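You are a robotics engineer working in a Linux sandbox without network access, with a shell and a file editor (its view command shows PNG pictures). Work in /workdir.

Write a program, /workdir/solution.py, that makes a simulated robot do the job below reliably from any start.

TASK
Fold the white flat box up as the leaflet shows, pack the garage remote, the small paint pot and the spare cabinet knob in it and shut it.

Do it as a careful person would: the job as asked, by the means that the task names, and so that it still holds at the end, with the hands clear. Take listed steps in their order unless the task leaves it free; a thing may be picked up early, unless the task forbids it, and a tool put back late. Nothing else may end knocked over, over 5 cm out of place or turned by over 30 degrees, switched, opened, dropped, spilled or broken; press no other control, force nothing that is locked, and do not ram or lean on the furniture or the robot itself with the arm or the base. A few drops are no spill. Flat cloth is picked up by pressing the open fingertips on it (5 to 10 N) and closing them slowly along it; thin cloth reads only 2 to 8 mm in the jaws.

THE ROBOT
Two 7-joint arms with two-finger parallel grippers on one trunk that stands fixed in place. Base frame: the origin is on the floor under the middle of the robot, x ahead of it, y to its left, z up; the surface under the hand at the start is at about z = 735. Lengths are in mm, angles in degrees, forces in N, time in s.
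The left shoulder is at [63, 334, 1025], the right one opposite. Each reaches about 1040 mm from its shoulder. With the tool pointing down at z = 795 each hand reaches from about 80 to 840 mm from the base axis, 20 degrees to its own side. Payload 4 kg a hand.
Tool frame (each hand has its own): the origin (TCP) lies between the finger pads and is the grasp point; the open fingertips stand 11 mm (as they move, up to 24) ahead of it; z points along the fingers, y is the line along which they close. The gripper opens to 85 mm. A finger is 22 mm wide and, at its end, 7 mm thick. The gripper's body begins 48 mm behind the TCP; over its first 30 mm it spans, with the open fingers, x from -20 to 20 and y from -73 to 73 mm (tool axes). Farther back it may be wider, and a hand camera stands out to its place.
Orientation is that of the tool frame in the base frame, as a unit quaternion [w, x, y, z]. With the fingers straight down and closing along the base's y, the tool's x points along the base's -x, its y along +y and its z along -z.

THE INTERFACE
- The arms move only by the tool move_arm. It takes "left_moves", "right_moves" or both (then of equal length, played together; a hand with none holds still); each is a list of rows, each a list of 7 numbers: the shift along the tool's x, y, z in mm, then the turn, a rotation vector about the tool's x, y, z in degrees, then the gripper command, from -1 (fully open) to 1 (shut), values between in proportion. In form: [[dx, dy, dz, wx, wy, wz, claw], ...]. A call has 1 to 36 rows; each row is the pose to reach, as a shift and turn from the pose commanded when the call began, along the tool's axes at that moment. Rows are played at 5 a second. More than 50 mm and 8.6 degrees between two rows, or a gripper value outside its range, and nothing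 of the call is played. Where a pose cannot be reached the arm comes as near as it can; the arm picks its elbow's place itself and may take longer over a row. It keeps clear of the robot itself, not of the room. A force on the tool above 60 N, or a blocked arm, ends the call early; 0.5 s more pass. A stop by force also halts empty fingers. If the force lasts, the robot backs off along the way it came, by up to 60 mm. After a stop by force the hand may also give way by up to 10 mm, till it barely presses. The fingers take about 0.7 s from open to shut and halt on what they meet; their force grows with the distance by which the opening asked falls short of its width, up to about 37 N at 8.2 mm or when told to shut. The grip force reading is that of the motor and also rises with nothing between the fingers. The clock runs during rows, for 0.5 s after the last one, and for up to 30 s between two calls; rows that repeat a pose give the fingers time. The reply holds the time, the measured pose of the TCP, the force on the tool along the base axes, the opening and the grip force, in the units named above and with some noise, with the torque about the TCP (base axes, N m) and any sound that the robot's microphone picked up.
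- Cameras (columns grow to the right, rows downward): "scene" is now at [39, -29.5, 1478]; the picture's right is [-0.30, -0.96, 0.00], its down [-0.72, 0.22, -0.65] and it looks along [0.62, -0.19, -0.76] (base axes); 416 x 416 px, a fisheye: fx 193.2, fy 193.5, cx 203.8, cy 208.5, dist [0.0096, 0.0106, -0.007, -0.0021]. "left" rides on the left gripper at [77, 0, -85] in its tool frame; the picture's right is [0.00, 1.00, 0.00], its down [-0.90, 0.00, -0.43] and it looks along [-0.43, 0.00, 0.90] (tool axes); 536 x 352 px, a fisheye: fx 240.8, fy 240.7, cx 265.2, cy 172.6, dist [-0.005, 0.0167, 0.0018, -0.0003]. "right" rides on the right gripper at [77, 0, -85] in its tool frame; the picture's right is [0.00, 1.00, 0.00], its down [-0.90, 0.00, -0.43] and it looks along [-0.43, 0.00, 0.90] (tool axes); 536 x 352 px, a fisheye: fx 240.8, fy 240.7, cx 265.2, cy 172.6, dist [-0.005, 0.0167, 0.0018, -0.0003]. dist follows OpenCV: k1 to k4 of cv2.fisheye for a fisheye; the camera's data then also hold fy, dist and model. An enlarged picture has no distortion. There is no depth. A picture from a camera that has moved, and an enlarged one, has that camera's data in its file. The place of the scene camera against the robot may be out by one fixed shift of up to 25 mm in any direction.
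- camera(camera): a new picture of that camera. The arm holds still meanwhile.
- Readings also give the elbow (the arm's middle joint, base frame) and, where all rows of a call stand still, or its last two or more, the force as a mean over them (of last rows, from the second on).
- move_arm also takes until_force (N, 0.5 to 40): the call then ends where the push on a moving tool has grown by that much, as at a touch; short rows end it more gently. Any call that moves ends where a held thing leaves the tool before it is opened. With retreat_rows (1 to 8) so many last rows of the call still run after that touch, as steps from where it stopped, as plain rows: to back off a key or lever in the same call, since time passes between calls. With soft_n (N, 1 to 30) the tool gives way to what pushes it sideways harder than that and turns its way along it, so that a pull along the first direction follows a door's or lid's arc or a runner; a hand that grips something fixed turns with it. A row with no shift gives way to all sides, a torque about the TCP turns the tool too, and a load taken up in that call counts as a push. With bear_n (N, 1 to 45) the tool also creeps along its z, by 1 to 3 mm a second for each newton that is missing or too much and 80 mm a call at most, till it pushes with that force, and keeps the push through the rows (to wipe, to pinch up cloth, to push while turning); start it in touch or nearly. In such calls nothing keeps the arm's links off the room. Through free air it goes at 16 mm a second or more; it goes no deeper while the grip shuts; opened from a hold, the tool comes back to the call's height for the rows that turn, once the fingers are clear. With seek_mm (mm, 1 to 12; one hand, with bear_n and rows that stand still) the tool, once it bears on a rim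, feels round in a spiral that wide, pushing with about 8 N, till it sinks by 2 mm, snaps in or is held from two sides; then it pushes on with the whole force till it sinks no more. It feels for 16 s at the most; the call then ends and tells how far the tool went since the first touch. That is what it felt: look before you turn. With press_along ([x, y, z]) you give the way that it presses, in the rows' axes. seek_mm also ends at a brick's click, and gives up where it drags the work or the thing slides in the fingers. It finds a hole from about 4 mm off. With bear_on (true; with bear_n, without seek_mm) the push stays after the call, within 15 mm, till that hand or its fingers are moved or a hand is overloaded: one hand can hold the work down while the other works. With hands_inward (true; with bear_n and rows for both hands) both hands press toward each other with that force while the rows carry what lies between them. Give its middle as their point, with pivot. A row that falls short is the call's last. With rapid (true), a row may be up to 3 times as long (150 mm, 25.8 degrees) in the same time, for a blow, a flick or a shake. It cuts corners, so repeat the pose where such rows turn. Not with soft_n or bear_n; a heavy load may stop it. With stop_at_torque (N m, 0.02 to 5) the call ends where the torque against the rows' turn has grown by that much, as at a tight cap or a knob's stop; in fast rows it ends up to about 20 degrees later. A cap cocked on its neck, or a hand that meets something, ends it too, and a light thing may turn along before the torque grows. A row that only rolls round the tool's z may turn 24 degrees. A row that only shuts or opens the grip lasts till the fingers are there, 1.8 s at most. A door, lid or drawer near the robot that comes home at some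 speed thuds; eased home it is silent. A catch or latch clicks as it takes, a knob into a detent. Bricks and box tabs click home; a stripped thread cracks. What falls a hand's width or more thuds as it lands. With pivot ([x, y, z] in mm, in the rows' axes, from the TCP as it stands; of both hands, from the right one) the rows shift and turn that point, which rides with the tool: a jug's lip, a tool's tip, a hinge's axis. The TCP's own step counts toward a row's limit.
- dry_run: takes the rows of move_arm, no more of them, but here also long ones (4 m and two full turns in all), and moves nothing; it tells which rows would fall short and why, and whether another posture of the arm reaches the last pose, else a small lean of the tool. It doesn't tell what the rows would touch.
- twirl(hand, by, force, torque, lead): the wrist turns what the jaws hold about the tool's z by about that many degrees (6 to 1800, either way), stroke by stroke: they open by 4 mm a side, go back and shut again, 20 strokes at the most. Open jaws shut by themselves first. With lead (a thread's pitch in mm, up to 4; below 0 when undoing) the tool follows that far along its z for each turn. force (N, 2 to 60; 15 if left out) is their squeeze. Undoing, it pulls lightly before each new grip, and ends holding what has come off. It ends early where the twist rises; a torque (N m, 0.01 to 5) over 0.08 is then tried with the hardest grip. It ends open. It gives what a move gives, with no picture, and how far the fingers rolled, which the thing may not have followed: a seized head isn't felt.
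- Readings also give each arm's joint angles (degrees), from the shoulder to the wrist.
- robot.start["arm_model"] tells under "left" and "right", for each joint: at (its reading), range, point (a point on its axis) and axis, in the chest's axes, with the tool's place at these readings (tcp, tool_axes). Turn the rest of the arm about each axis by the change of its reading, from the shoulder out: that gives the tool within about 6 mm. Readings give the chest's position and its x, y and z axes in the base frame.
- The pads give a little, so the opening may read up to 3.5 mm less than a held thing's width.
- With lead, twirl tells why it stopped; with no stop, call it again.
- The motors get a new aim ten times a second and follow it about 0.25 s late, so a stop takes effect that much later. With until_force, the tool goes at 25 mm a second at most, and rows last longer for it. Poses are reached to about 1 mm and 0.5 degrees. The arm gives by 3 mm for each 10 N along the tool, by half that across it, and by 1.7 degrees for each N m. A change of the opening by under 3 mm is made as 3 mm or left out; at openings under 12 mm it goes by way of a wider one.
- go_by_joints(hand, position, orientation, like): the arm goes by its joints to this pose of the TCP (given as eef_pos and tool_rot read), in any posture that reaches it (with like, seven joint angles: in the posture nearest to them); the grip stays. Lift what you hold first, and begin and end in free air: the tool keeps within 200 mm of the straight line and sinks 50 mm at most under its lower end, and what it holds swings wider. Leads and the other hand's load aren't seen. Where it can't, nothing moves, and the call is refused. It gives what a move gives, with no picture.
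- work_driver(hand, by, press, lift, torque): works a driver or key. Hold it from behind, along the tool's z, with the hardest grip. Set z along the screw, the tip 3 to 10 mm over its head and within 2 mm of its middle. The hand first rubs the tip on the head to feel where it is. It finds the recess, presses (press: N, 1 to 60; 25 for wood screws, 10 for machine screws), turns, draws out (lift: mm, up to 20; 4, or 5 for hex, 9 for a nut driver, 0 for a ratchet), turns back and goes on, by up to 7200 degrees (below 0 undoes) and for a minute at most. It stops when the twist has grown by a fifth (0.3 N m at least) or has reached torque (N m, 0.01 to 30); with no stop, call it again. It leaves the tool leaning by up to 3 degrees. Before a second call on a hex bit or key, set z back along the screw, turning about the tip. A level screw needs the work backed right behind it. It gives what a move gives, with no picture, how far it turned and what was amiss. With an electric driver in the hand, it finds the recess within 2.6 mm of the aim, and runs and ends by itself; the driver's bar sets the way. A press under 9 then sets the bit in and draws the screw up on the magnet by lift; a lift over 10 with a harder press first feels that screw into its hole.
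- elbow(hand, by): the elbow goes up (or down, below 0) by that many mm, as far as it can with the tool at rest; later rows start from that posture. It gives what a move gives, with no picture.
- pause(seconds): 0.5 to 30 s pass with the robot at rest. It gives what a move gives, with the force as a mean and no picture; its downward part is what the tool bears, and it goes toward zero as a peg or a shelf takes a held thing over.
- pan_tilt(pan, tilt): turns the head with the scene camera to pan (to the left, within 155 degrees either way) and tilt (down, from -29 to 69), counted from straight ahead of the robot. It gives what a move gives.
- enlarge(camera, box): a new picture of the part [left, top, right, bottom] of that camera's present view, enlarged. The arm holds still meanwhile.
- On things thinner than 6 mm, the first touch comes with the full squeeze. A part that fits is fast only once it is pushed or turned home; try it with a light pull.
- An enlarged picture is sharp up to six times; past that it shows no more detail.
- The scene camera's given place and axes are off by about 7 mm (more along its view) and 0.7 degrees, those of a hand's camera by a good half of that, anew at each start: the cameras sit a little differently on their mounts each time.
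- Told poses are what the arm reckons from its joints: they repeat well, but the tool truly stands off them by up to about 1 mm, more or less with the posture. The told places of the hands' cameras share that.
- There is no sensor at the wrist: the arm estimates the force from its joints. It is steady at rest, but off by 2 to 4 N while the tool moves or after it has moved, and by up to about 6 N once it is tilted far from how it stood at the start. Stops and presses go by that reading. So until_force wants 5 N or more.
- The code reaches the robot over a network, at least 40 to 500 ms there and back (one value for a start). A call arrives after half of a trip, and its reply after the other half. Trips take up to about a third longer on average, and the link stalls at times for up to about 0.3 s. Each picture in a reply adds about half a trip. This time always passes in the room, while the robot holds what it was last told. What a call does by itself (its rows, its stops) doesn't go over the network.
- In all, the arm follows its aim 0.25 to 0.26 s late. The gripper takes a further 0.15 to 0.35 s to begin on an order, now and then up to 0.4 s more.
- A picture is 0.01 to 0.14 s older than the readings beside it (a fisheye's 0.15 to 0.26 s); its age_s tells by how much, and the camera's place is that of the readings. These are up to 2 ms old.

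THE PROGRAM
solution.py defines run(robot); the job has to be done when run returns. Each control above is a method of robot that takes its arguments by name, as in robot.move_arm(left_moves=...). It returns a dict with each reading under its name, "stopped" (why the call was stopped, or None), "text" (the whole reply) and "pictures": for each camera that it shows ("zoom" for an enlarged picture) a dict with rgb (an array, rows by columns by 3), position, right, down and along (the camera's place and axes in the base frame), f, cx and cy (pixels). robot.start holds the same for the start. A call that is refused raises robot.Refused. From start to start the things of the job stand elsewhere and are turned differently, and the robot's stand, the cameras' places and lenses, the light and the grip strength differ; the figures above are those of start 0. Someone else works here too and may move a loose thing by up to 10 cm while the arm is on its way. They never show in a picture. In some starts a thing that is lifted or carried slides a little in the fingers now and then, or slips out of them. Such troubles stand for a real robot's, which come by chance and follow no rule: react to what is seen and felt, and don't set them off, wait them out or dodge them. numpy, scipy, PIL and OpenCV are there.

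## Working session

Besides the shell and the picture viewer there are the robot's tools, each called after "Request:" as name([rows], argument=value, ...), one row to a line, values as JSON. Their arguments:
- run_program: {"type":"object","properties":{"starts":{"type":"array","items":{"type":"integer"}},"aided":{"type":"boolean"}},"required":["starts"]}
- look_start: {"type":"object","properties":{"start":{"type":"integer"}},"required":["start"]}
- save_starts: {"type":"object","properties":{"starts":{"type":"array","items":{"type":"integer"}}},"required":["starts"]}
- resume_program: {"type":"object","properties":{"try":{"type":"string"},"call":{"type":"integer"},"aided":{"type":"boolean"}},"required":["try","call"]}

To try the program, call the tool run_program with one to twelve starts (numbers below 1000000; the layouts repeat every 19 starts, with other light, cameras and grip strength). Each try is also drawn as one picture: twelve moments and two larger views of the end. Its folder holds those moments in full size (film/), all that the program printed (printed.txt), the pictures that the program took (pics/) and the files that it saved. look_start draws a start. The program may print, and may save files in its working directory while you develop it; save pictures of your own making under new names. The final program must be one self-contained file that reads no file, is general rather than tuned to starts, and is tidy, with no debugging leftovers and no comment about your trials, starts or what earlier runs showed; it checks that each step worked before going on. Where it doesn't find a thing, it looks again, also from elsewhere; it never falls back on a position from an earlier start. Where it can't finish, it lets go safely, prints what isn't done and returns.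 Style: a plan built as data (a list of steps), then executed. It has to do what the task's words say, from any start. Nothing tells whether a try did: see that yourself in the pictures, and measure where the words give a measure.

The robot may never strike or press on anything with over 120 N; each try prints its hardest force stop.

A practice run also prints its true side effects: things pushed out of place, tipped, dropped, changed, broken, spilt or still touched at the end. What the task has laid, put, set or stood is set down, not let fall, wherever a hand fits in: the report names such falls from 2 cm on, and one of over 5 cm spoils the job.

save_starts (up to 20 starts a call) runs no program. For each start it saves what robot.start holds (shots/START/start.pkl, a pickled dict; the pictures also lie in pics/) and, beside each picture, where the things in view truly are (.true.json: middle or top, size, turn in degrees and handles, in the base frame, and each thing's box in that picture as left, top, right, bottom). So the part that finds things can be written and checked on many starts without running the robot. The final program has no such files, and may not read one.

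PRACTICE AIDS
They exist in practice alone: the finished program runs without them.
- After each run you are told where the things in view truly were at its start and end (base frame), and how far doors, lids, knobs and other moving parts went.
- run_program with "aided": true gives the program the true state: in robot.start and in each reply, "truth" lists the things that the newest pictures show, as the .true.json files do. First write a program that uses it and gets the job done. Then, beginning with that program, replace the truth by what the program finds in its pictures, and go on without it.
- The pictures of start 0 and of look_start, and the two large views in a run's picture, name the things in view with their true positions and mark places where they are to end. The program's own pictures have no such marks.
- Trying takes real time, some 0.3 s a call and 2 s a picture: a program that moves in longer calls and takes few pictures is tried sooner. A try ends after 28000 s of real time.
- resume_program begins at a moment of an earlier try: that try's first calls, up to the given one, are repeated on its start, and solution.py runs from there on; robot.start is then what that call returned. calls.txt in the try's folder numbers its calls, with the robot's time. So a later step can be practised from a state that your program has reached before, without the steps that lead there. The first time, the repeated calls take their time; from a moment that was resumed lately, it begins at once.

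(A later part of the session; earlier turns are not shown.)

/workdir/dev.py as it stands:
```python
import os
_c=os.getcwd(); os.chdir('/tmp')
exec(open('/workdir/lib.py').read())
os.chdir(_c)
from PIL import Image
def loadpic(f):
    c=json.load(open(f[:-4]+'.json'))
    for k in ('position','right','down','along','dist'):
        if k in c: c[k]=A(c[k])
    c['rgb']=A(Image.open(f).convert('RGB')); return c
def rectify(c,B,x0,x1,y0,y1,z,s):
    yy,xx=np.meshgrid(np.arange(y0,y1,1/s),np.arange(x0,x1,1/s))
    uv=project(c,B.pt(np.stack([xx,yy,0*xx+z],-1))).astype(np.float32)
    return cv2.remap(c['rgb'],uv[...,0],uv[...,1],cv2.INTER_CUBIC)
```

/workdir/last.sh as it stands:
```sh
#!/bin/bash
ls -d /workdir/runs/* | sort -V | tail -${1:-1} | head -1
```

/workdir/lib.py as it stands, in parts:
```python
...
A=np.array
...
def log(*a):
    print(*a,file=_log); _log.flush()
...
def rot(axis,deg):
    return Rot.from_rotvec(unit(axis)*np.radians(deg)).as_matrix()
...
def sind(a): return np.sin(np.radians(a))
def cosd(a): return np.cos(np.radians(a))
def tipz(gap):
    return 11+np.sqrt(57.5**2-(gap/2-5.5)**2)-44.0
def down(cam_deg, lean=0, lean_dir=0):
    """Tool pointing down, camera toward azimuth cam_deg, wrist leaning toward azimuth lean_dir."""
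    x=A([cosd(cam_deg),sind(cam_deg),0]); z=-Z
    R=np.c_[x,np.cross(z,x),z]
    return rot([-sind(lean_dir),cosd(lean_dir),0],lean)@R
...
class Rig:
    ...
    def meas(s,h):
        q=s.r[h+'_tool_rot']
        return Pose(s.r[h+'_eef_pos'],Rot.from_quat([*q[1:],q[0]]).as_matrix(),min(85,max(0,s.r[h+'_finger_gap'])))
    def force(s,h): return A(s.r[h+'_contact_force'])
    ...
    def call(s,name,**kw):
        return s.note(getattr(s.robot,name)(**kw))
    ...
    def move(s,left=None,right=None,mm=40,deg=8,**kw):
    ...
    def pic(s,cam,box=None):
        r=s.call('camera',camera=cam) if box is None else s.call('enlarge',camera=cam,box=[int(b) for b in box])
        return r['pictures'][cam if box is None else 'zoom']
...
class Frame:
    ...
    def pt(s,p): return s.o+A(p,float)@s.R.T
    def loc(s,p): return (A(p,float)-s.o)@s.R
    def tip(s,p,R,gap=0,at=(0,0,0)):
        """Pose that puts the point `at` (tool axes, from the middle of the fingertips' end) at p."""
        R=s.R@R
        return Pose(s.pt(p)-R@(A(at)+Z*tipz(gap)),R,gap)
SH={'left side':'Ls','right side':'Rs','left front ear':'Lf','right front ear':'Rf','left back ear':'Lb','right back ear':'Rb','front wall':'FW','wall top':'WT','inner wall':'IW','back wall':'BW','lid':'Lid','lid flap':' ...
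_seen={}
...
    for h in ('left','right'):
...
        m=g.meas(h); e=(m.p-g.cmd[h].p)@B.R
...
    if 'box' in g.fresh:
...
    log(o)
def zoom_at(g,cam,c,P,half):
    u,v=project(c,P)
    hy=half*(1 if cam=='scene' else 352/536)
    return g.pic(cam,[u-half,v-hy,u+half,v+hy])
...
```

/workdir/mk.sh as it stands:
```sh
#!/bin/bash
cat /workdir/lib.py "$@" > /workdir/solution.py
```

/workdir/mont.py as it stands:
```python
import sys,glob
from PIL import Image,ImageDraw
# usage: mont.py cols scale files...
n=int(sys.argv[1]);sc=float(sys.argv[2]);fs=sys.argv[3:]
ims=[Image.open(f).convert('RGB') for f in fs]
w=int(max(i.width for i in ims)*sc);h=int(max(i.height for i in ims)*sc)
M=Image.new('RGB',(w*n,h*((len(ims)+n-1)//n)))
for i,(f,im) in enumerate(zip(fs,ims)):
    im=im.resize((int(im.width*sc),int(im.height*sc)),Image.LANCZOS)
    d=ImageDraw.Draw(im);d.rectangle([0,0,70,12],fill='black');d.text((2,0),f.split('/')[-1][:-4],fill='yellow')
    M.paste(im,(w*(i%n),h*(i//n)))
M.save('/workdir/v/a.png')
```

View /workdir/v/a.png

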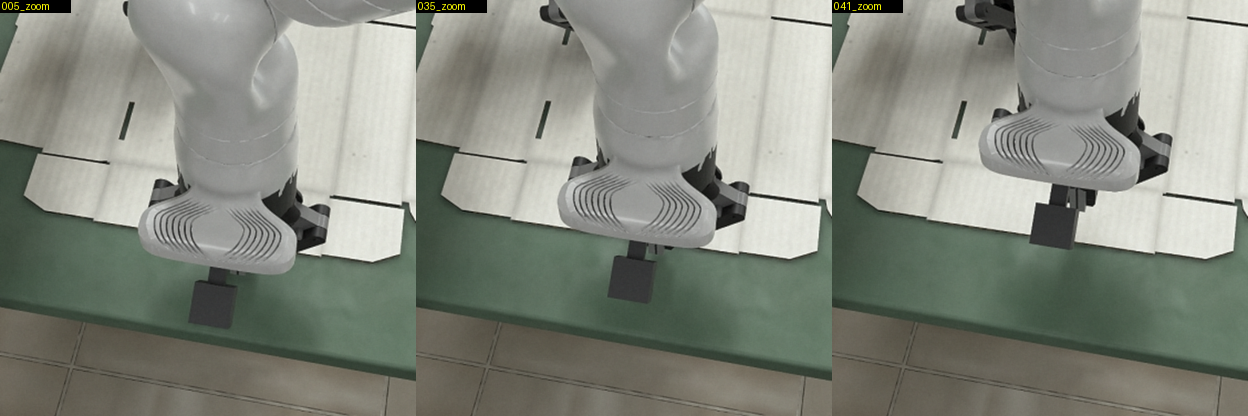

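```bash
cd /workdir && python3 - <<'E'
s=open('lib.py').read()
i=s.index('def status');j=s.index('def zoom_at')
s=s[:i]+'''_seen={}
def fmt(v,d=1): return ','.join(f'{x:.{d}f}' for x in v)
def status(g,B,tag='',hands='',tip=False):
    o=f"[{g.n}] {tag}"
    for h in ('left','right'):
        if h[0] not in hands: continue
        m=g.meas(h); e=(m.p-g.cmd[h].p)@B.R
        o+=f" {h[0].upper()}:"+(f"tip({fmt(B.loc(m.p+m.R@Z*tipz(m.gap)))}) g{m.gap} " if tip else '')+f"e({fmt(e)}) F({fmt(g.force(h)@B.R)})"
    for k,v in SH.items():
        if k in g.fresh:
            a=round(g.T[k]['now'])
            if a!=_seen.get(k,0): o+=f" {v}={a}"; _seen[k]=a
    if 'box' in g.fresh:
        b=g.T['box']; t=f" box({fmt(b['centre'],0)}) y{b['yaw']:.0f} t{b['tilt']}"
        if t!=_seen.get('box'): o+=t; _seen['box']=t
    log(o)
'''+s[j:]
open('lib.py','w').write(s)
E
cat > e2.py <<'E'
def run(robot):
    g=Rig(robot); B=Frame(482.58,127.52,0.69)
    g.call('pan_tilt',pan=10,tilt=55)
    sc=g.pic('scene')
    RL=down(90,25,60); RR=down(180,0,180)
    g.move(left=B.tip([30,60,60],RL),right=B.tip([-146,-30,60],RR,at=(-11,0,0)))
    g.move(left=B.tip([30,60,15],RL),mm=15)
    g.move(left=B.tip([30,60,-8],RL),mm=3)
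    zoom_at(g,'scene',sc,B.pt([-100,0,20]),38)
    status(g,B,'hold','l',True)
    def attempt(name,RR,gap,at,z0,over):
        P=lambda x,z: B.tip([x,-40,z],RR,gap,at)
        g.move(right=P(-150,70)); g.move(right=P(-146,10),mm=20); g.move(right=P(-146,z0),mm=3)
        g.move(right=P(-140+over,z0),mm=2); status(g,B,f'{name} over{over}','r')
        L=53.6-over
        for a in (3,6,12,20):
            g.move(right=P(-86.4-L*cosd(a),z0+53.6*sind(a)),mm=2); status(g,B,f'   a{a}','r')
        ok=g.T['right side']['now']>10
        g.move(right=P(-150,25),mm=5); status(g,B,f'   off')
        g.move(right=P(-150,70))
        if g.T['right side']['now']>0.7:
            g.move(right=[B.tip([-125,-40,50],down(135),0)]); g.move(right=[B.tip([-125,-40,1],down(135),0),B.tip([-125,-40,70],down(135),0)],mm=10); status(g,B,'   flattened')
        return ok
    attempt('sideface',down(180),0,(-11,0,0),0.3,7)
    # camera toward +Y: tool y = +X, so the outer finger is at tool -y
    attempt('inner lean6',down(90,6,180),85,(0,-42.5,0),1.0,4)
    attempt('inner lean6',down(90,6,180),85,(0,-42.5,0),1.0,8)
    attempt('inner lean15',down(90,15,180),85,(0,-42.5,0),1.5,5)
    attempt('outer lean0',down(90),0,(0,7,0),0.3,7)
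E
./mk.sh e2.py
```

```text
(no output)
```

Request:
run_program(starts=[0], aided=true)

```text
start 0: the program ran to its end; ended at 93 s after 60 calls; force stops 0; side effects: owners box is still touched; picture: runs/005_start0/film.png
truly, at the start (base frame, mm): white flat box middle [483.0, 128.0, 736.0], turned -179.0 degrees; garage remote middle [586.0, 393.0, 743.0], turned -97.0 degrees; white flat box inside top [483.0, 126.0, 738.0], turned -179.0 degrees; small paint pot middle [445.0, -327.0, 748.0], turned 23.0 degrees; spare cabinet knob middle [460.0, 378.0, 747.0], turned -33.0 degrees; white flat box inner wall middle [480.0, 305.0, 736.0], turned to -0.0 degrees (shut 90.0, open 0.0); white flat box wall top middle [481.0, 276.0, 736.0], turned to -0.0 degrees (shut 90.0, open 0.0); white flat box front wall middle [481.0, 246.0, 736.0], turned to -0.0 degrees (shut 90.0, open 0.0); white flat box left front ear middle [594.0, 247.0, 736.0], turned to -0.0 degrees (shut 90.0, open 0.0); white flat box right front ear middle [368.0, 244.0, 736.0], turned to -0.0 degrees (shut 90.0, open 0.0); white flat box right back ear middle [371.0, 9.0, 736.0], turned to 0.0 degrees (shut 90.0, open 0.0); white flat box right lid wing middle [383.0, -108.0, 736.0], turned to 0.0 degrees (shut 90.0, open 0.0); white flat box back wall middle [484.0, 9.0, 736.0], turned to -0.0 degrees (shut 90.0, open 0.0); white flat box lid middle [485.0, -104.0, 736.0], turned to 0.0 degrees (shut 90.0, open 0.0); white flat box right side middle [369.0, 126.0, 736.0], turned to 0.0 degrees (shut 90.0, open 0.0); white flat box lid flap middle [487.0, -212.0, 736.0], turned to 0.0 degrees (shut 90.0, open 0.0)
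truly, at the end (base frame, mm): white flat box middle [486.0, 127.0, 736.0], turned -179.0 degrees; garage remote middle [586.0, 393.0, 743.0], turned -97.0 degrees; white flat box inside top [486.0, 125.0, 738.0], turned -179.0 degrees; small paint pot middle [445.0, -327.0, 748.0], turned 23.0 degrees; spare cabinet knob middle [460.0, 378.0, 747.0], turned -33.0 degrees; white flat box front wall middle [483.0, 245.0, 737.0], turned to 0.0 degrees (shut 90.0, open 0.0); white flat box wall top middle [482.0, 275.0, 737.0], turned to -0.0 degrees (shut 90.0, open 0.0); white flat box left front ear middle [596.0, 247.0, 737.0], turned to 0.0 degrees (shut 90.0, open 0.0); white flat box left side middle [599.0, 129.0, 737.0], turned to 0.0 degrees (shut 90.0, open 0.0); white flat box right side middle [372.0, 124.0, 736.0], turned to -0.0 degrees (shut 90.0, open 0.0); white flat box inner wall middle [482.0, 305.0, 737.0], turned to -0.0 degrees (shut 90.0, open 0.0); white flat box right back ear middle [375.0, 7.0, 737.0], turned to 0.0 degrees (shut 90.0, open 0.0); white flat box right front ear middle [370.0, 242.0, 737.0], turned to 0.0 degrees (shut 90.0, open 0.0); white flat box back wall middle [488.0, 9.0, 736.0], turned to 0.0 degrees (shut 90.0, open 0.0); white flat box left back ear middle [601.0, 12.0, 737.0], turned to 0.0 degrees (shut 90.0, open 0.0); white flat box right lid wing middle [388.0, -110.0, 737.0], turned to 0.0 degrees (shut 90.0, open 0.0)
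truly, parts that move: white flat box inner wall turns from 90 (shut) to 0 (open) degrees: -0 at the start, -0 to -0 on the way, -0 at the end; white flat box wall top turns from 90 (shut) to 0 (open) degrees: -0 at the start, -0 to -0 on the way, -0 at the end; white flat box front wall turns from 90 (shut) to 0 (open) degrees: -0 at the start, -0 to -0 on the way, 0 at the end; white flat box left front ear turns from 90 (shut) to 0 (open) degrees: -0 at the start, -0 to -0 on the way, 0 at the end; white flat box right front ear turns from 90 (shut) to 0 (open) degrees: -0 at the start, -0 to -0 on the way, 0 at the end; white flat box right back ear turns from 90 (shut) to 0 (open) degrees: 0 at the start, 0 to 0 on the way, 0 at the end; white flat box right lid wing turns from 90 (shut) to 0 (open) degrees: 0 at the start, 0 to 0 on the way, 0 at the end; white flat box back wall turns from 90 (shut) to 0 (open) degrees: -0 at the start, -0 to -0 on the way, 0 at the end
```

```bash
cd /workdir; D=$(./last.sh); cat $D/log.txt
```

```text
[6] hold L:tip(30.9,59.8,6.3) g0.0 e(0.9,-0.1,14.2) F(-7.2,4.0,28.4) box(483,128,736) y-179 t0
[10] sideface over7 R:e(-4.6,-0.7,0.4) F(-6.3,-0.5,1.6) box(484,127,736) y-179 t0
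[11]    a3 R:e(-4.1,-0.9,-1.4) F(-5.3,-0.6,-0.5) Rs=1
[12]    a6 R:e(0.1,-0.3,0.4) F(-0.3,0.7,0.1) box(485,127,736) y-179 t0
[13]    a12 R:e(-0.3,-0.5,0.0) F(-0.6,1.7,-0.3)
[14]    a20 R:e(-0.4,-0.1,0.4) F(-0.5,1.5,-0.2)
[15]    off
[18]    flattened
[22] inner lean6 over4 R:e(-0.3,-0.5,0.1) F(-1.9,0.4,1.3)
[23]    a3 R:e(-0.1,0.2,0.5) F(-1.2,0.0,0.8)
[24]    a6 R:e(-0.5,-0.2,0.3) F(-1.4,0.1,0.3)
[25]    a12 R:e(-0.7,-0.1,0.7) F(-0.4,0.2,-0.3)
[26]    a20 R:e(-0.6,-0.2,0.1) F(-0.7,0.5,-0.5)
[27]    off
[30]    flattened Rs=0
[34] inner lean6 over8 R:e(-0.4,0.2,1.7) F(-1.8,0.9,3.1)
[35]    a3 R:e(-0.4,-0.7,0.1) F(-1.2,1.1,0.3)
[36]    a6 R:e(-0.7,-0.5,0.8) F(-0.6,1.3,-0.3)
[37]    a12 R:e(-0.6,-0.5,0.2) F(-1.4,1.2,0.1)
[38]    a20 R:e(0.2,-0.4,0.2) F(-0.7,0.9,0.7)
[39]    off
[44] inner lean15 over5 R:e(-0.5,0.2,-0.1) F(-0.7,-0.4,-0.5)
[45]    a3 R:e(-0.2,0.2,-0.3) F(0.4,-0.5,-0.2)
[46]    a6 R:e(0.4,-0.1,-0.5) F(-0.0,-0.7,0.1)
[47]    a12 R:e(0.5,-0.1,-0.1) F(-0.3,-0.6,1.0)
[48]    a20 R:e(0.3,0.1,0.0) F(0.5,-0.9,0.8)
[49]    off
[54] outer lean0 over7 R:e(-0.9,0.2,1.3) F(-3.6,0.2,5.2)
[55]    a3 R:e(0.6,-0.1,-0.2) F(-1.1,1.3,1.1)
[56]    a6 R:e(-0.2,-0.2,0.1) F(-1.9,1.1,0.9)
[57]    a12 R:e(0.7,0.0,0.5) F(-0.9,1.7,0.3)
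[58]    a20 R:e(0.3,0.3,-0.3) F(-1.4,1.1,-0.5) box(486,127,736) y-179 t0
[59]    off
```

```bash
cd /workdir && cat > e2.py <<'E'
def run(robot):
    g=Rig(robot); B=Frame(482.58,127.52,0.69)
    g.call('pan_tilt',pan=10,tilt=55)
    sc=g.pic('scene')
    RL=down(90,25,60); RR=down(180,0,180)
    g.move(left=B.tip([30,60,60],RL),right=B.tip([-146,-30,60],RR,at=(-11,0,0)))
    g.move(left=B.tip([30,30,15],RL),mm=15)
    g.move(left=B.tip([30,30,-10],RL),mm=3)
    zoom_at(g,'scene',sc,B.pt([-100,0,20]),38)
    status(g,B,'hold','l',True)
    def attempt(name,RR,gap,at,z0,over,mm):
        P=lambda x,z: B.tip([x,0,z],RR,gap,at)
        g.move(right=P(-150,70)); g.move(right=P(-146,10),mm=20); g.move(right=P(-146,z0),mm=3)
        g.move(right=P(-140+over,z0),mm=2); status(g,B,f'{name} over{over}','lr')
        log('rot err',fmt(Rot.from_matrix(g.meas('right').R@g.cmd['right'].R.T).as_rotvec(degrees=True)))
        g.move(right=[P(-86.4-53.6*cosd(a)+over,z0+53.6*sind(a)) for a in (10,20)],mm=mm); status(g,B,f'   up','r')
        ok=g.T['right side']['now']>10
        if ok:
            for a in (40,60,75):
                g.move(right=P(-86.4-50*cosd(a)+5,z0+53.6*sind(a)-3),mm=mm); status(g,B,f'   up{a}','r')
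        g.move(right=P(-150,35),mm=5); status(g,B,f'   off','r')
        g.move(right=P(-150,70)); status(g,B,f'   off')
        return ok
    attempt('sideface',down(180,1.5,180),0,(-11,0,0),0,14,5) or attempt('sideface',down(180,1.5,180),0,(-11,0,0),0,24,10)
    for name,gap,at,cases in (('closed',0,(0,0,0),[(180,0,0),(180,10,180),(180,20,180),(180,35,180),(180,10,270),(180,20,270),(180,35,270),(180,50,270)]),
                              ('open',85,(0,-42.5,0),[(180,3,270),(180,10,270),(180,20,270),(180,35,270),(180,45,270)])):
        for c in cases:
            R=down(*c); P=lambda z: B.tip([-185,-200,z],R,gap,at)
            g.move(right=P(30)); h=(11 if c[2]==180 else 7)*sind(c[1])
            g.move(right=[P(h+3)],mm=10);g.move(right=[P(h-3)],mm=2)
            m=g.meas('right'); t=B.loc(m.p+m.R@(A(at)+Z*tipz(gap)))
            log(name,c,'tip z %.2f'%t[2],'lean %.1f'%np.degrees(np.arccos(-m.R[2,2])),'F',fmt(g.force('right')),m.gap)
            g.move(right=P(30))
E
./mk.sh e2.py
```

```text
(no output)
```

Request:
run_program(starts=[0], aided=true)

```text
start 0: the program ran to its end; ended at 105 s after 72 calls; force stops 0; side effects: owners box is still touched; picture: runs/006_start0/film.png
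truly, at the start (base frame, mm): white flat box middle [483.0, 128.0, 736.0], turned -179.0 degrees; garage remote middle [586.0, 393.0, 743.0], turned -97.0 degrees; white flat box inside top [483.0, 126.0, 738.0], turned -179.0 degrees; small paint pot middle [445.0, -327.0, 748.0], turned 23.0 degrees; spare cabinet knob middle [460.0, 378.0, 747.0], turned -33.0 degrees; white flat box inner wall middle [480.0, 305.0, 736.0], turned to -0.0 degrees (shut 90.0, open 0.0); white flat box wall top middle [481.0, 276.0, 736.0], turned to -0.0 degrees (shut 90.0, open 0.0); white flat box front wall middle [481.0, 246.0, 736.0], turned to -0.0 degrees (shut 90.0, open 0.0); white flat box left front ear middle [594.0, 247.0, 736.0], turned to -0.0 degrees (shut 90.0, open 0.0); white flat box right front ear middle [368.0, 244.0, 736.0], turned to -0.0 degrees (shut 90.0, open 0.0); white flat box right back ear middle [371.0, 9.0, 736.0], turned to 0.0 degrees (shut 90.0, open 0.0); white flat box right lid wing middle [383.0, -108.0, 736.0], turned to 0.0 degrees (shut 90.0, open 0.0); white flat box back wall middle [484.0, 9.0, 736.0], turned to -0.0 degrees (shut 90.0, open 0.0); white flat box lid middle [485.0, -104.0, 736.0], turned to 0.0 degrees (shut 90.0, open 0.0); white flat box right side middle [369.0, 126.0, 736.0], turned to 0.0 degrees (shut 90.0, open 0.0); white flat box lid flap middle [487.0, -212.0, 736.0], turned to 0.0 degrees (shut 90.0, open 0.0)
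truly, at the end (base frame, mm): white flat box middle [494.0, 127.0, 736.0], turned -178.0 degrees; garage remote middle [586.0, 393.0, 743.0], turned -97.0 degrees; white flat box inside top [494.0, 126.0, 738.0], turned -178.0 degrees; spare cabinet knob middle [460.0, 378.0, 747.0], turned -33.0 degrees; white flat box front wall middle [490.0, 246.0, 737.0], turned to 0.0 degrees (shut 90.0, open 0.0); white flat box left side middle [607.0, 131.0, 737.0], turned to 0.0 degrees (shut 90.0, open 0.0); white flat box left front ear middle [603.0, 249.0, 737.0], turned to 0.0 degrees (shut 90.0, open 0.0); white flat box wall top middle [489.0, 276.0, 737.0], turned to -0.0 degrees (shut 90.0, open 0.0); white flat box right back ear middle [385.0, 6.0, 737.0], turned to 0.0 degrees (shut 90.0, open 0.0); white flat box right lid wing middle [399.0, -111.0, 737.0], turned to 0.0 degrees (shut 90.0, open 0.0); white flat box inner wall middle [488.0, 305.0, 737.0], turned to -0.0 degrees (shut 90.0, open 0.0); white flat box right side middle [381.0, 124.0, 737.0], turned to 0.5 degrees (shut 90.0, open 0.0); white flat box back wall middle [498.0, 9.0, 736.0], turned to 0.0 degrees (shut 90.0, open 0.0); white flat box right front ear middle [377.0, 241.0, 737.0], turned to 0.0 degrees (shut 90.0, open 0.0); white flat box left back ear middle [611.0, 14.0, 737.0], turned to 0.0 degrees (shut 90.0, open 0.0); white flat box lid middle [502.0, -104.0, 736.0], turned to -0.0 degrees (shut 90.0, open 0.0)
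truly, parts that move: white flat box inner wall turns from 90 (shut) to 0 (open) degrees: -0 at the start, -0 to -0 on the way, -0 at the end; white flat box wall top turns from 90 (shut) to 0 (open) degrees: -0 at the start, -0 to -0 on the way, -0 at the end; white flat box front wall turns from 90 (shut) to 0 (open) degrees: -0 at the start, -0 to 0.1 on the way, 0 at the end; white flat box left front ear turns from 90 (shut) to 0 (open) degrees: -0 at the start, -0 to -0 on the way, 0 at the end; white flat box right front ear turns from 90 (shut) to 0 (open) degrees: -0 at the start, -0 to -0 on the way, 0 at the end; white flat box right back ear turns from 90 (shut) to 0 (open) degrees: 0 at the start, 0 to 0 on the way, 0 at the end; white flat box right lid wing turns from 90 (shut) to 0 (open) degrees: 0 at the start, 0 to 0 on the way, 0 at the end; white flat box back wall turns from 90 (shut) to 0 (open) degrees: -0 at the start, -0 to -0 on the way, 0 at the end
```

```bash
cd /workdir; D=$(./last.sh); cat $D/log.txt
```

```text
[6] hold L:tip(30.6,29.7,6.2) g0.0 e(0.8,-0.2,16.1) F(-8.4,4.4,32.2) box(483,128,736) y-179 t0
[10] sideface over14 L:e(5.0,-0.2,16.0) F(-1.3,2.8,28.4) R:e(-8.2,-0.2,-0.1) F(-10.1,0.2,2.6) box(487,128,736) y-179 t0
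rot err -0.2,0.8,0.5
[11]    up R:e(0.0,-0.0,0.9) F(-0.7,1.1,0.2) box(488,127,736) y-179 t0
[12]    off R:e(-0.6,-0.7,0.7) F(0.0,0.4,0.4)
[13]    off
[17] sideface over24 L:e(8.9,1.0,16.1) F(4.9,2.7,24.5) R:e(-12.3,0.3,-0.1) F(-16.3,-2.9,5.6) box(493,128,736) y-179 t0
rot err -0.5,1.5,0.6
[18]    up R:e(-0.5,-0.8,0.0) F(0.0,1.4,0.2) box(495,128,736) y-178 t0
[19]    off R:e(-1.2,-0.3,-0.0) F(0.0,1.3,0.9)
[20]    off
closed (180, 0, 0) tip z -0.64 lean 0.1 F -1.6,-1.2,5.9 0.0
closed (180, 10, 180) tip z 1.43 lean 10.0 F 0.6,-0.3,6.7 0.0
closed (180, 20, 180) tip z 3.40 lean 19.8 F -1.6,1.8,6.9 0.0
closed (180, 35, 180) tip z 5.99 lean 35.2 F -0.8,-0.8,6.1 0.0
closed (180, 10, 270) tip z 0.06 lean 10.3 F -1.0,-0.6,6.4 0.0
closed (180, 20, 270) tip z 1.13 lean 20.0 F 1.5,-2.5,3.4 0.0
closed (180, 35, 270) tip z 2.15 lean 35.0 F 0.0,-0.6,3.3 0.0
closed (180, 50, 270) tip z 3.86 lean 49.8 F 0.1,-1.8,5.5 0.0
open (180, 3, 270) tip z -0.16 lean 2.6 F 0.1,-0.7,4.9 85.0
open (180, 10, 270) tip z 0.12 lean 9.6 F -1.0,0.0,4.2 85.0
open (180, 20, 270) tip z 0.63 lean 19.8 F 1.1,-2.2,2.1 85.0
open (180, 35, 270) tip z 1.90 lean 34.8 F 0.6,-1.2,2.5 85.0
open (180, 45, 270) tip z 2.85 lean 45.0 F 1.0,-1.2,1.6 85.0
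```

```bash
cd /workdir
python3 - <<'E'
from dev import *
B=Frame(0,0,0)
for s in range(19):
    c=loadpic(f'shots/{s}/pics/000_scene.png')
    im=rectify(c,B,100,1100,-800,800,0,0.25)
    if s==0: M=np.zeros((250*5,400*4,3),np.uint8)
    for x in (200,300,700): cv2.line(im,(0,(x-100)//4),(400,(x-100)//4),(255,0,0))
    cv2.line(im,(200,0),(200,250),(255,0,0))
    im=im[::-1,::-1].copy(); cv2.putText(im,str(s),(5,20),0,.7,(255,255,0),2)
    M[s//4*250:s//4*250+250,s%4*400:s%4*400+400]=im
Image.fromarray(M).save('v/a.png')
E
```

```text
(no output)
```

View /workdir/v/a.png

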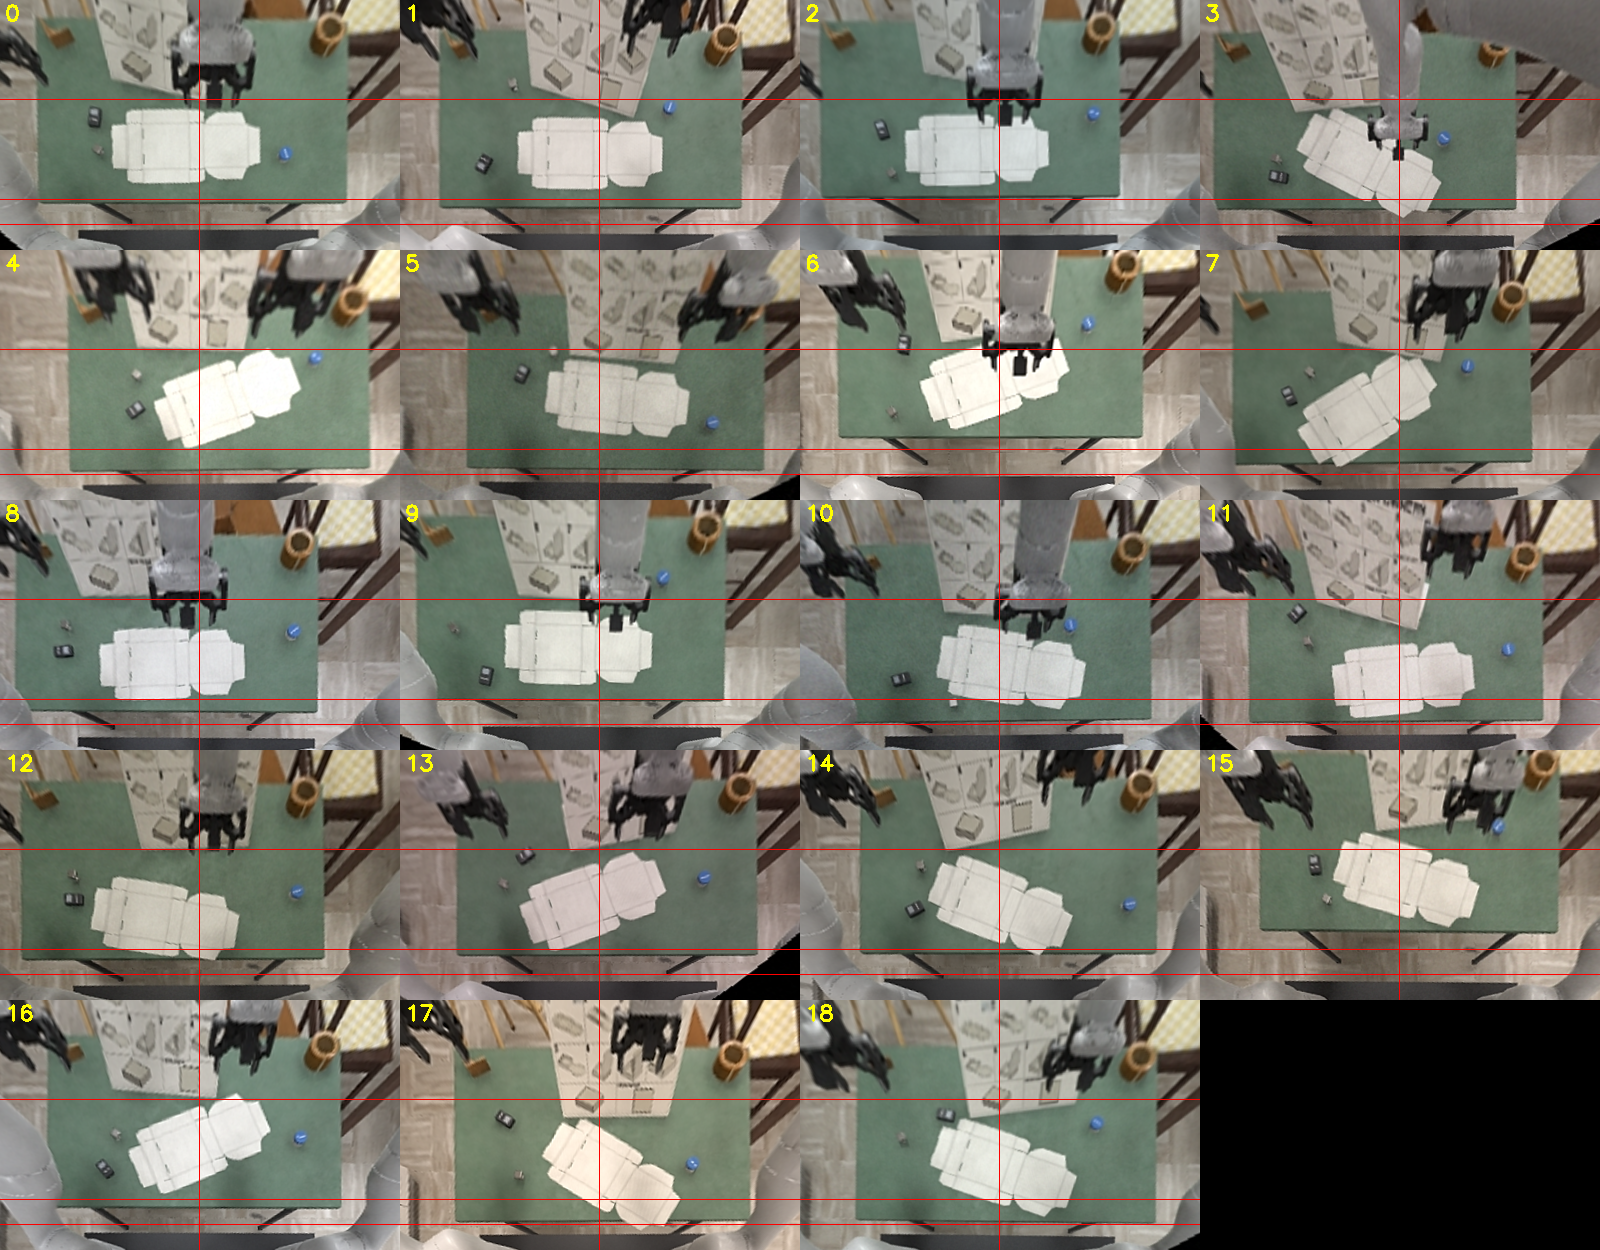

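```bash
cd /workdir
cat > e2.py <<'E'
def run(robot):
    g=Rig(robot); B=Frame(482.58,127.52,0.69)
    g.call('pan_tilt',pan=10,tilt=55)
    sc=g.pic('scene')
    RL=down(90,25,60); RR=down(180,0,180)
    g.move(left=B.tip([30,-40,60],RL),right=B.tip([-146,-330,160],RR,at=(-11,0,0)))
    g.move(left=B.tip([30,-40,15],RL),mm=15)
    g.move(left=B.tip([30,-40,2],RL),mm=3)
    status(g,B,'hold','l',True)
    g.move(left=B.tip([-80,-40,2],RL),mm=10)
    zoom_at(g,'scene',sc,B.pt([-200,0,20]),38)
    status(g,B,'dragged','l',True)
    g.move(left=B.tip([-80,-40,20],RL),mm=10)
    b=g.T['box']; B=Frame(*b['centre'][:2],b['yaw']%360-180)
    g.move(left=B.tip([30,50,20],RL));g.move(left=B.tip([30,50,-2],RL),mm=4)
    status(g,B,'hold','l',True)
    RR=rot(Z,-25)@rot(X,60)@down(90)
    P=lambda x,y,z,R=RR: B.tip([x,y,z],R,0,(0,0,0))
    g.move(right=P(-170,-20,60)); status(g,B,'r','r',True)
    g.move(right=[P(-170,-20,-40),P(-125,-20,-40)],mm=10); status(g,B,'r','r',True)
    g.pic('scene'); zoom_at(g,'scene',sc,B.pt([-100,0,20]),38)
    for z in (-30,-25,-20,-15,-10,0,10,20):
        g.move(right=P(-125,-20,z),mm=3); status(g,B,f'z{z}','r')
    zoom_at(g,'scene',sc,B.pt([-100,0,20]),38)
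E
./mk.sh e2.py
```

```text
(no output)
```

Request:
run_program(starts=[0], aided=true)

```text
start 0: the program ran to its end; ended at 34 s after 23 calls; force stops 0; side effects: owners box is still touched; picture: runs/007_start0/film.png
truly, at the start (base frame, mm): white flat box middle [483.0, 128.0, 736.0], turned -179.0 degrees; garage remote middle [586.0, 393.0, 743.0], turned -97.0 degrees; white flat box inside top [483.0, 126.0, 738.0], turned -179.0 degrees; small paint pot middle [445.0, -327.0, 748.0], turned 23.0 degrees; spare cabinet knob middle [460.0, 378.0, 747.0], turned -33.0 degrees; white flat box inner wall middle [480.0, 305.0, 736.0], turned to -0.0 degrees (shut 90.0, open 0.0); white flat box wall top middle [481.0, 276.0, 736.0], turned to -0.0 degrees (shut 90.0, open 0.0); white flat box front wall middle [481.0, 246.0, 736.0], turned to -0.0 degrees (shut 90.0, open 0.0); white flat box left front ear middle [594.0, 247.0, 736.0], turned to -0.0 degrees (shut 90.0, open 0.0); white flat box right front ear middle [368.0, 244.0, 736.0], turned to -0.0 degrees (shut 90.0, open 0.0); white flat box right back ear middle [371.0, 9.0, 736.0], turned to 0.0 degrees (shut 90.0, open 0.0); white flat box right lid wing middle [383.0, -108.0, 736.0], turned to 0.0 degrees (shut 90.0, open 0.0); white flat box back wall middle [484.0, 9.0, 736.0], turned to -0.0 degrees (shut 90.0, open 0.0); white flat box lid middle [485.0, -104.0, 736.0], turned to 0.0 degrees (shut 90.0, open 0.0); white flat box right side middle [369.0, 126.0, 736.0], turned to 0.0 degrees (shut 90.0, open 0.0); white flat box lid flap middle [487.0, -212.0, 736.0], turned to 0.0 degrees (shut 90.0, open 0.0)
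truly, at the end (base frame, mm): white flat box middle [386.0, 123.0, 736.0], turned -175.0 degrees; garage remote middle [586.0, 393.0, 743.0], turned -97.0 degrees; white flat box inside top [386.0, 121.0, 738.0], turned -175.0 degrees; spare cabinet knob middle [460.0, 378.0, 747.0], turned -33.0 degrees; white flat box front wall middle [376.0, 241.0, 737.0], turned to 0.0 degrees (shut 90.0, open 0.0); white flat box right back ear middle [284.0, -4.0, 737.0], turned to 0.0 degrees (shut 90.0, open 0.0); white flat box left side middle [499.0, 133.0, 737.0], turned to 0.0 degrees (shut 90.0, open 0.0); white flat box wall top middle [373.0, 271.0, 737.0], turned to 0.0 degrees (shut 90.0, open 0.0); white flat box left front ear middle [488.0, 250.0, 737.0], turned to 0.0 degrees (shut 90.0, open 0.0); white flat box inner wall middle [370.0, 300.0, 737.0], turned to -0.0 degrees (shut 90.0, open 0.0); white flat box right side middle [273.0, 113.0, 737.0], turned to 0.0 degrees (shut 90.0, open 0.0); white flat box back wall middle [396.0, 5.0, 736.0], turned to 0.0 degrees (shut 90.0, open 0.0); white flat box right lid wing middle [304.0, -120.0, 737.0], turned to 0.0 degrees (shut 90.0, open 0.0); white flat box right front ear middle [263.0, 230.0, 737.0], turned to 0.0 degrees (shut 90.0, open 0.0); white flat box left back ear middle [509.0, 16.0, 737.0], turned to 0.0 degrees (shut 90.0, open 0.0); white flat box lid middle [406.0, -107.0, 736.0], turned to -0.0 degrees (shut 90.0, open 0.0)
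truly, parts that move: white flat box inner wall turns from 90 (shut) to 0 (open) degrees: -0 at the start, -0 to -0 on the way, -0 at the end; white flat box wall top turns from 90 (shut) to 0 (open) degrees: -0 at the start, -0 to -0 on the way, 0 at the end; white flat box front wall turns from 90 (shut) to 0 (open) degrees: -0 at the start, -0 to -0 on the way, 0 at the end; white flat box left front ear turns from 90 (shut) to 0 (open) degrees: -0 at the start, -0 to -0 on the way, 0 at the end; white flat box right front ear turns from 90 (shut) to 0 (open) degrees: -0 at the start, -0 to -0 on the way, 0 at the end; white flat box right back ear turns from 90 (shut) to 0 (open) degrees: 0 at the start, 0 to 0 on the way, 0 at the end; white flat box right lid wing turns from 90 (shut) to 0 (open) degrees: 0 at the start, 0 to 0 on the way, 0 at the end; white flat box back wall turns from 90 (shut) to 0 (open) degrees: -0 at the start, -0 to -0 on the way, 0 at the end
```

```bash
cd /workdir; D=$(./last.sh); cat $D/log.txt; python3 mont.py 4 1 $D/pics/*zoom.png $(ls $D/pics/*scene.png | tail -1)
```

```text
[5] hold L:tip(30.1,-40.2,6.3) g0.0 e(0.1,-0.2,4.3) F(-2.1,2.7,9.5) box(483,128,736) y-179 t0
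[7] dragged L:tip(-75.2,-40.0,6.5) g0.0 e(4.5,0.1,4.5) F(4.2,1.1,8.9) box(388,123,736) y-175 t0
[10] hold L:tip(30.4,49.5,6.3) g0.0 e(0.5,-0.5,8.2) F(-2.4,1.0,19.1) box(386,123,736) y-175 t0
   # 11 right hand out of reach, approached as far as the arm can: row 11 (row 11: joint 4 at its end (1 is at the shoulder); short by 20.0 mm and 8.0 degrees)
[11] r R:tip(-142.6,-128.8,96.2) g0.0 e(0.0,0.0,0.0) F(0.3,-1.4,0.2)
   # 12 right hand out of reach, approached as far as the arm can: row 1 (row 1: joint 4 at its end (1 is at the shoulder); short by 8.0 mm and 2.0 degrees)
[12] r R:tip(-142.0,-127.4,95.8) g0.0 e(0.0,0.0,0.0) F(0.8,-1.8,0.3)
   # 15 right hand out of reach, approached as far as the arm can: row 3 (row 3: joint 4 at its end (1 is at the shoulder); short by 3.0 mm and 1.0 degrees)
[15] z-30 R:e(0.0,0.0,0.0) F(1.1,-1.4,0.2)
   # 16 right hand out of reach, approached as far as the arm can: row 3 (row 3: joint 4 at its end (1 is at the shoulder); short by 3.0 mm and 1.0 degrees)
[16] z-25 R:e(0.0,0.0,0.0) F(1.3,-2.4,0.1)
   # 17 right hand out of reach, approached as far as the arm can: row 3 (row 3: joint 4 at its end (1 is at the shoulder); short by 3.0 mm and 1.0 degrees)
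[17] z-20 R:e(0.0,0.0,0.0) F(1.9,-1.8,-1.0)
   # 18 right hand out of reach, approached as far as the arm can: row 3 (row 3: joint 4 at its end (1 is at the shoulder); short by 3.0 mm and 1.0 degrees)
[18] z-15 R:e(0.0,0.0,0.0) F(2.0,-1.1,-0.7)
   # 19 right hand out of reach, approached as far as the arm can: row 3 (row 3: joint 4 at its end (1 is at the shoulder); short by 3.0 mm and 1.0 degrees)
[19] z-10 R:e(0.0,0.0,0.0) F(1.9,-1.2,-0.2)
   # 20 right hand out of reach, approached as far as the arm can: row 3 (row 3: joint 4 at its end (1 is at the shoulder); short by 3.0 mm and 1.0 degrees)
[20] z0 R:e(0.0,0.0,0.0) F(0.8,-1.7,0.7)
   # 21 right hand out of reach, approached as far as the arm can: row 3 (row 3: joint 4 at its end (1 is at the shoulder); short by 3.0 mm and 1.0 degrees)
[21] z10 R:e(0.0,0.0,0.0) F(1.4,-1.0,0.9)
   # 22 right hand out of reach, approached as far as the arm can: row 3 (row 3: joint 4 at its end (1 is at the shoulder); short by 4.0 mm and 2.0 degrees)
[22] z20 R:e(0.0,0.0,0.0) F(0.4,-1.2,0.2)
```

View /workdir/v/a.png

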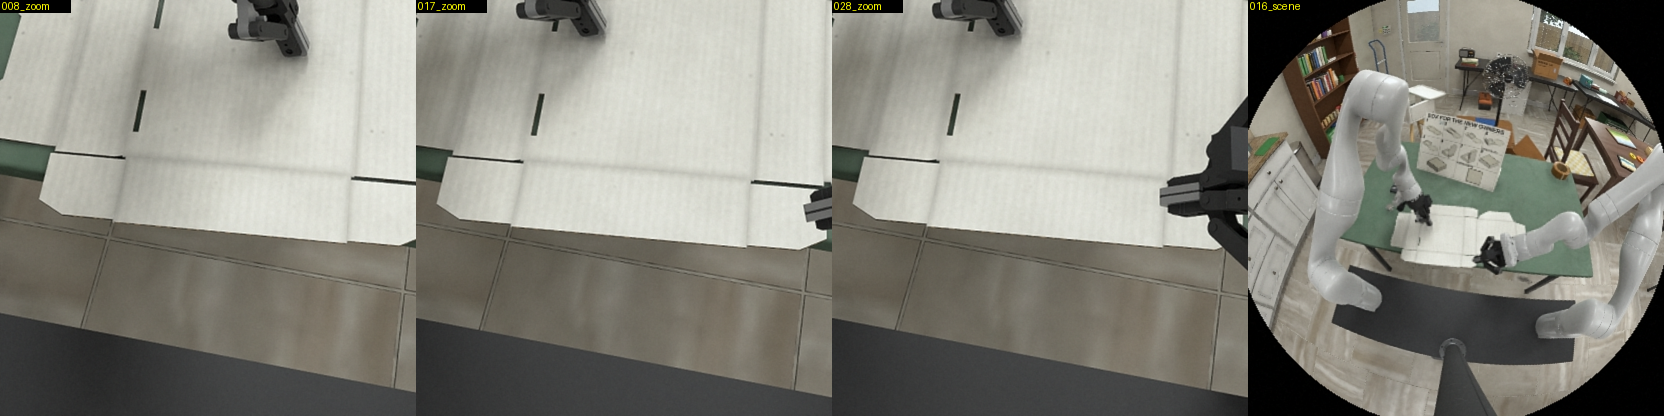

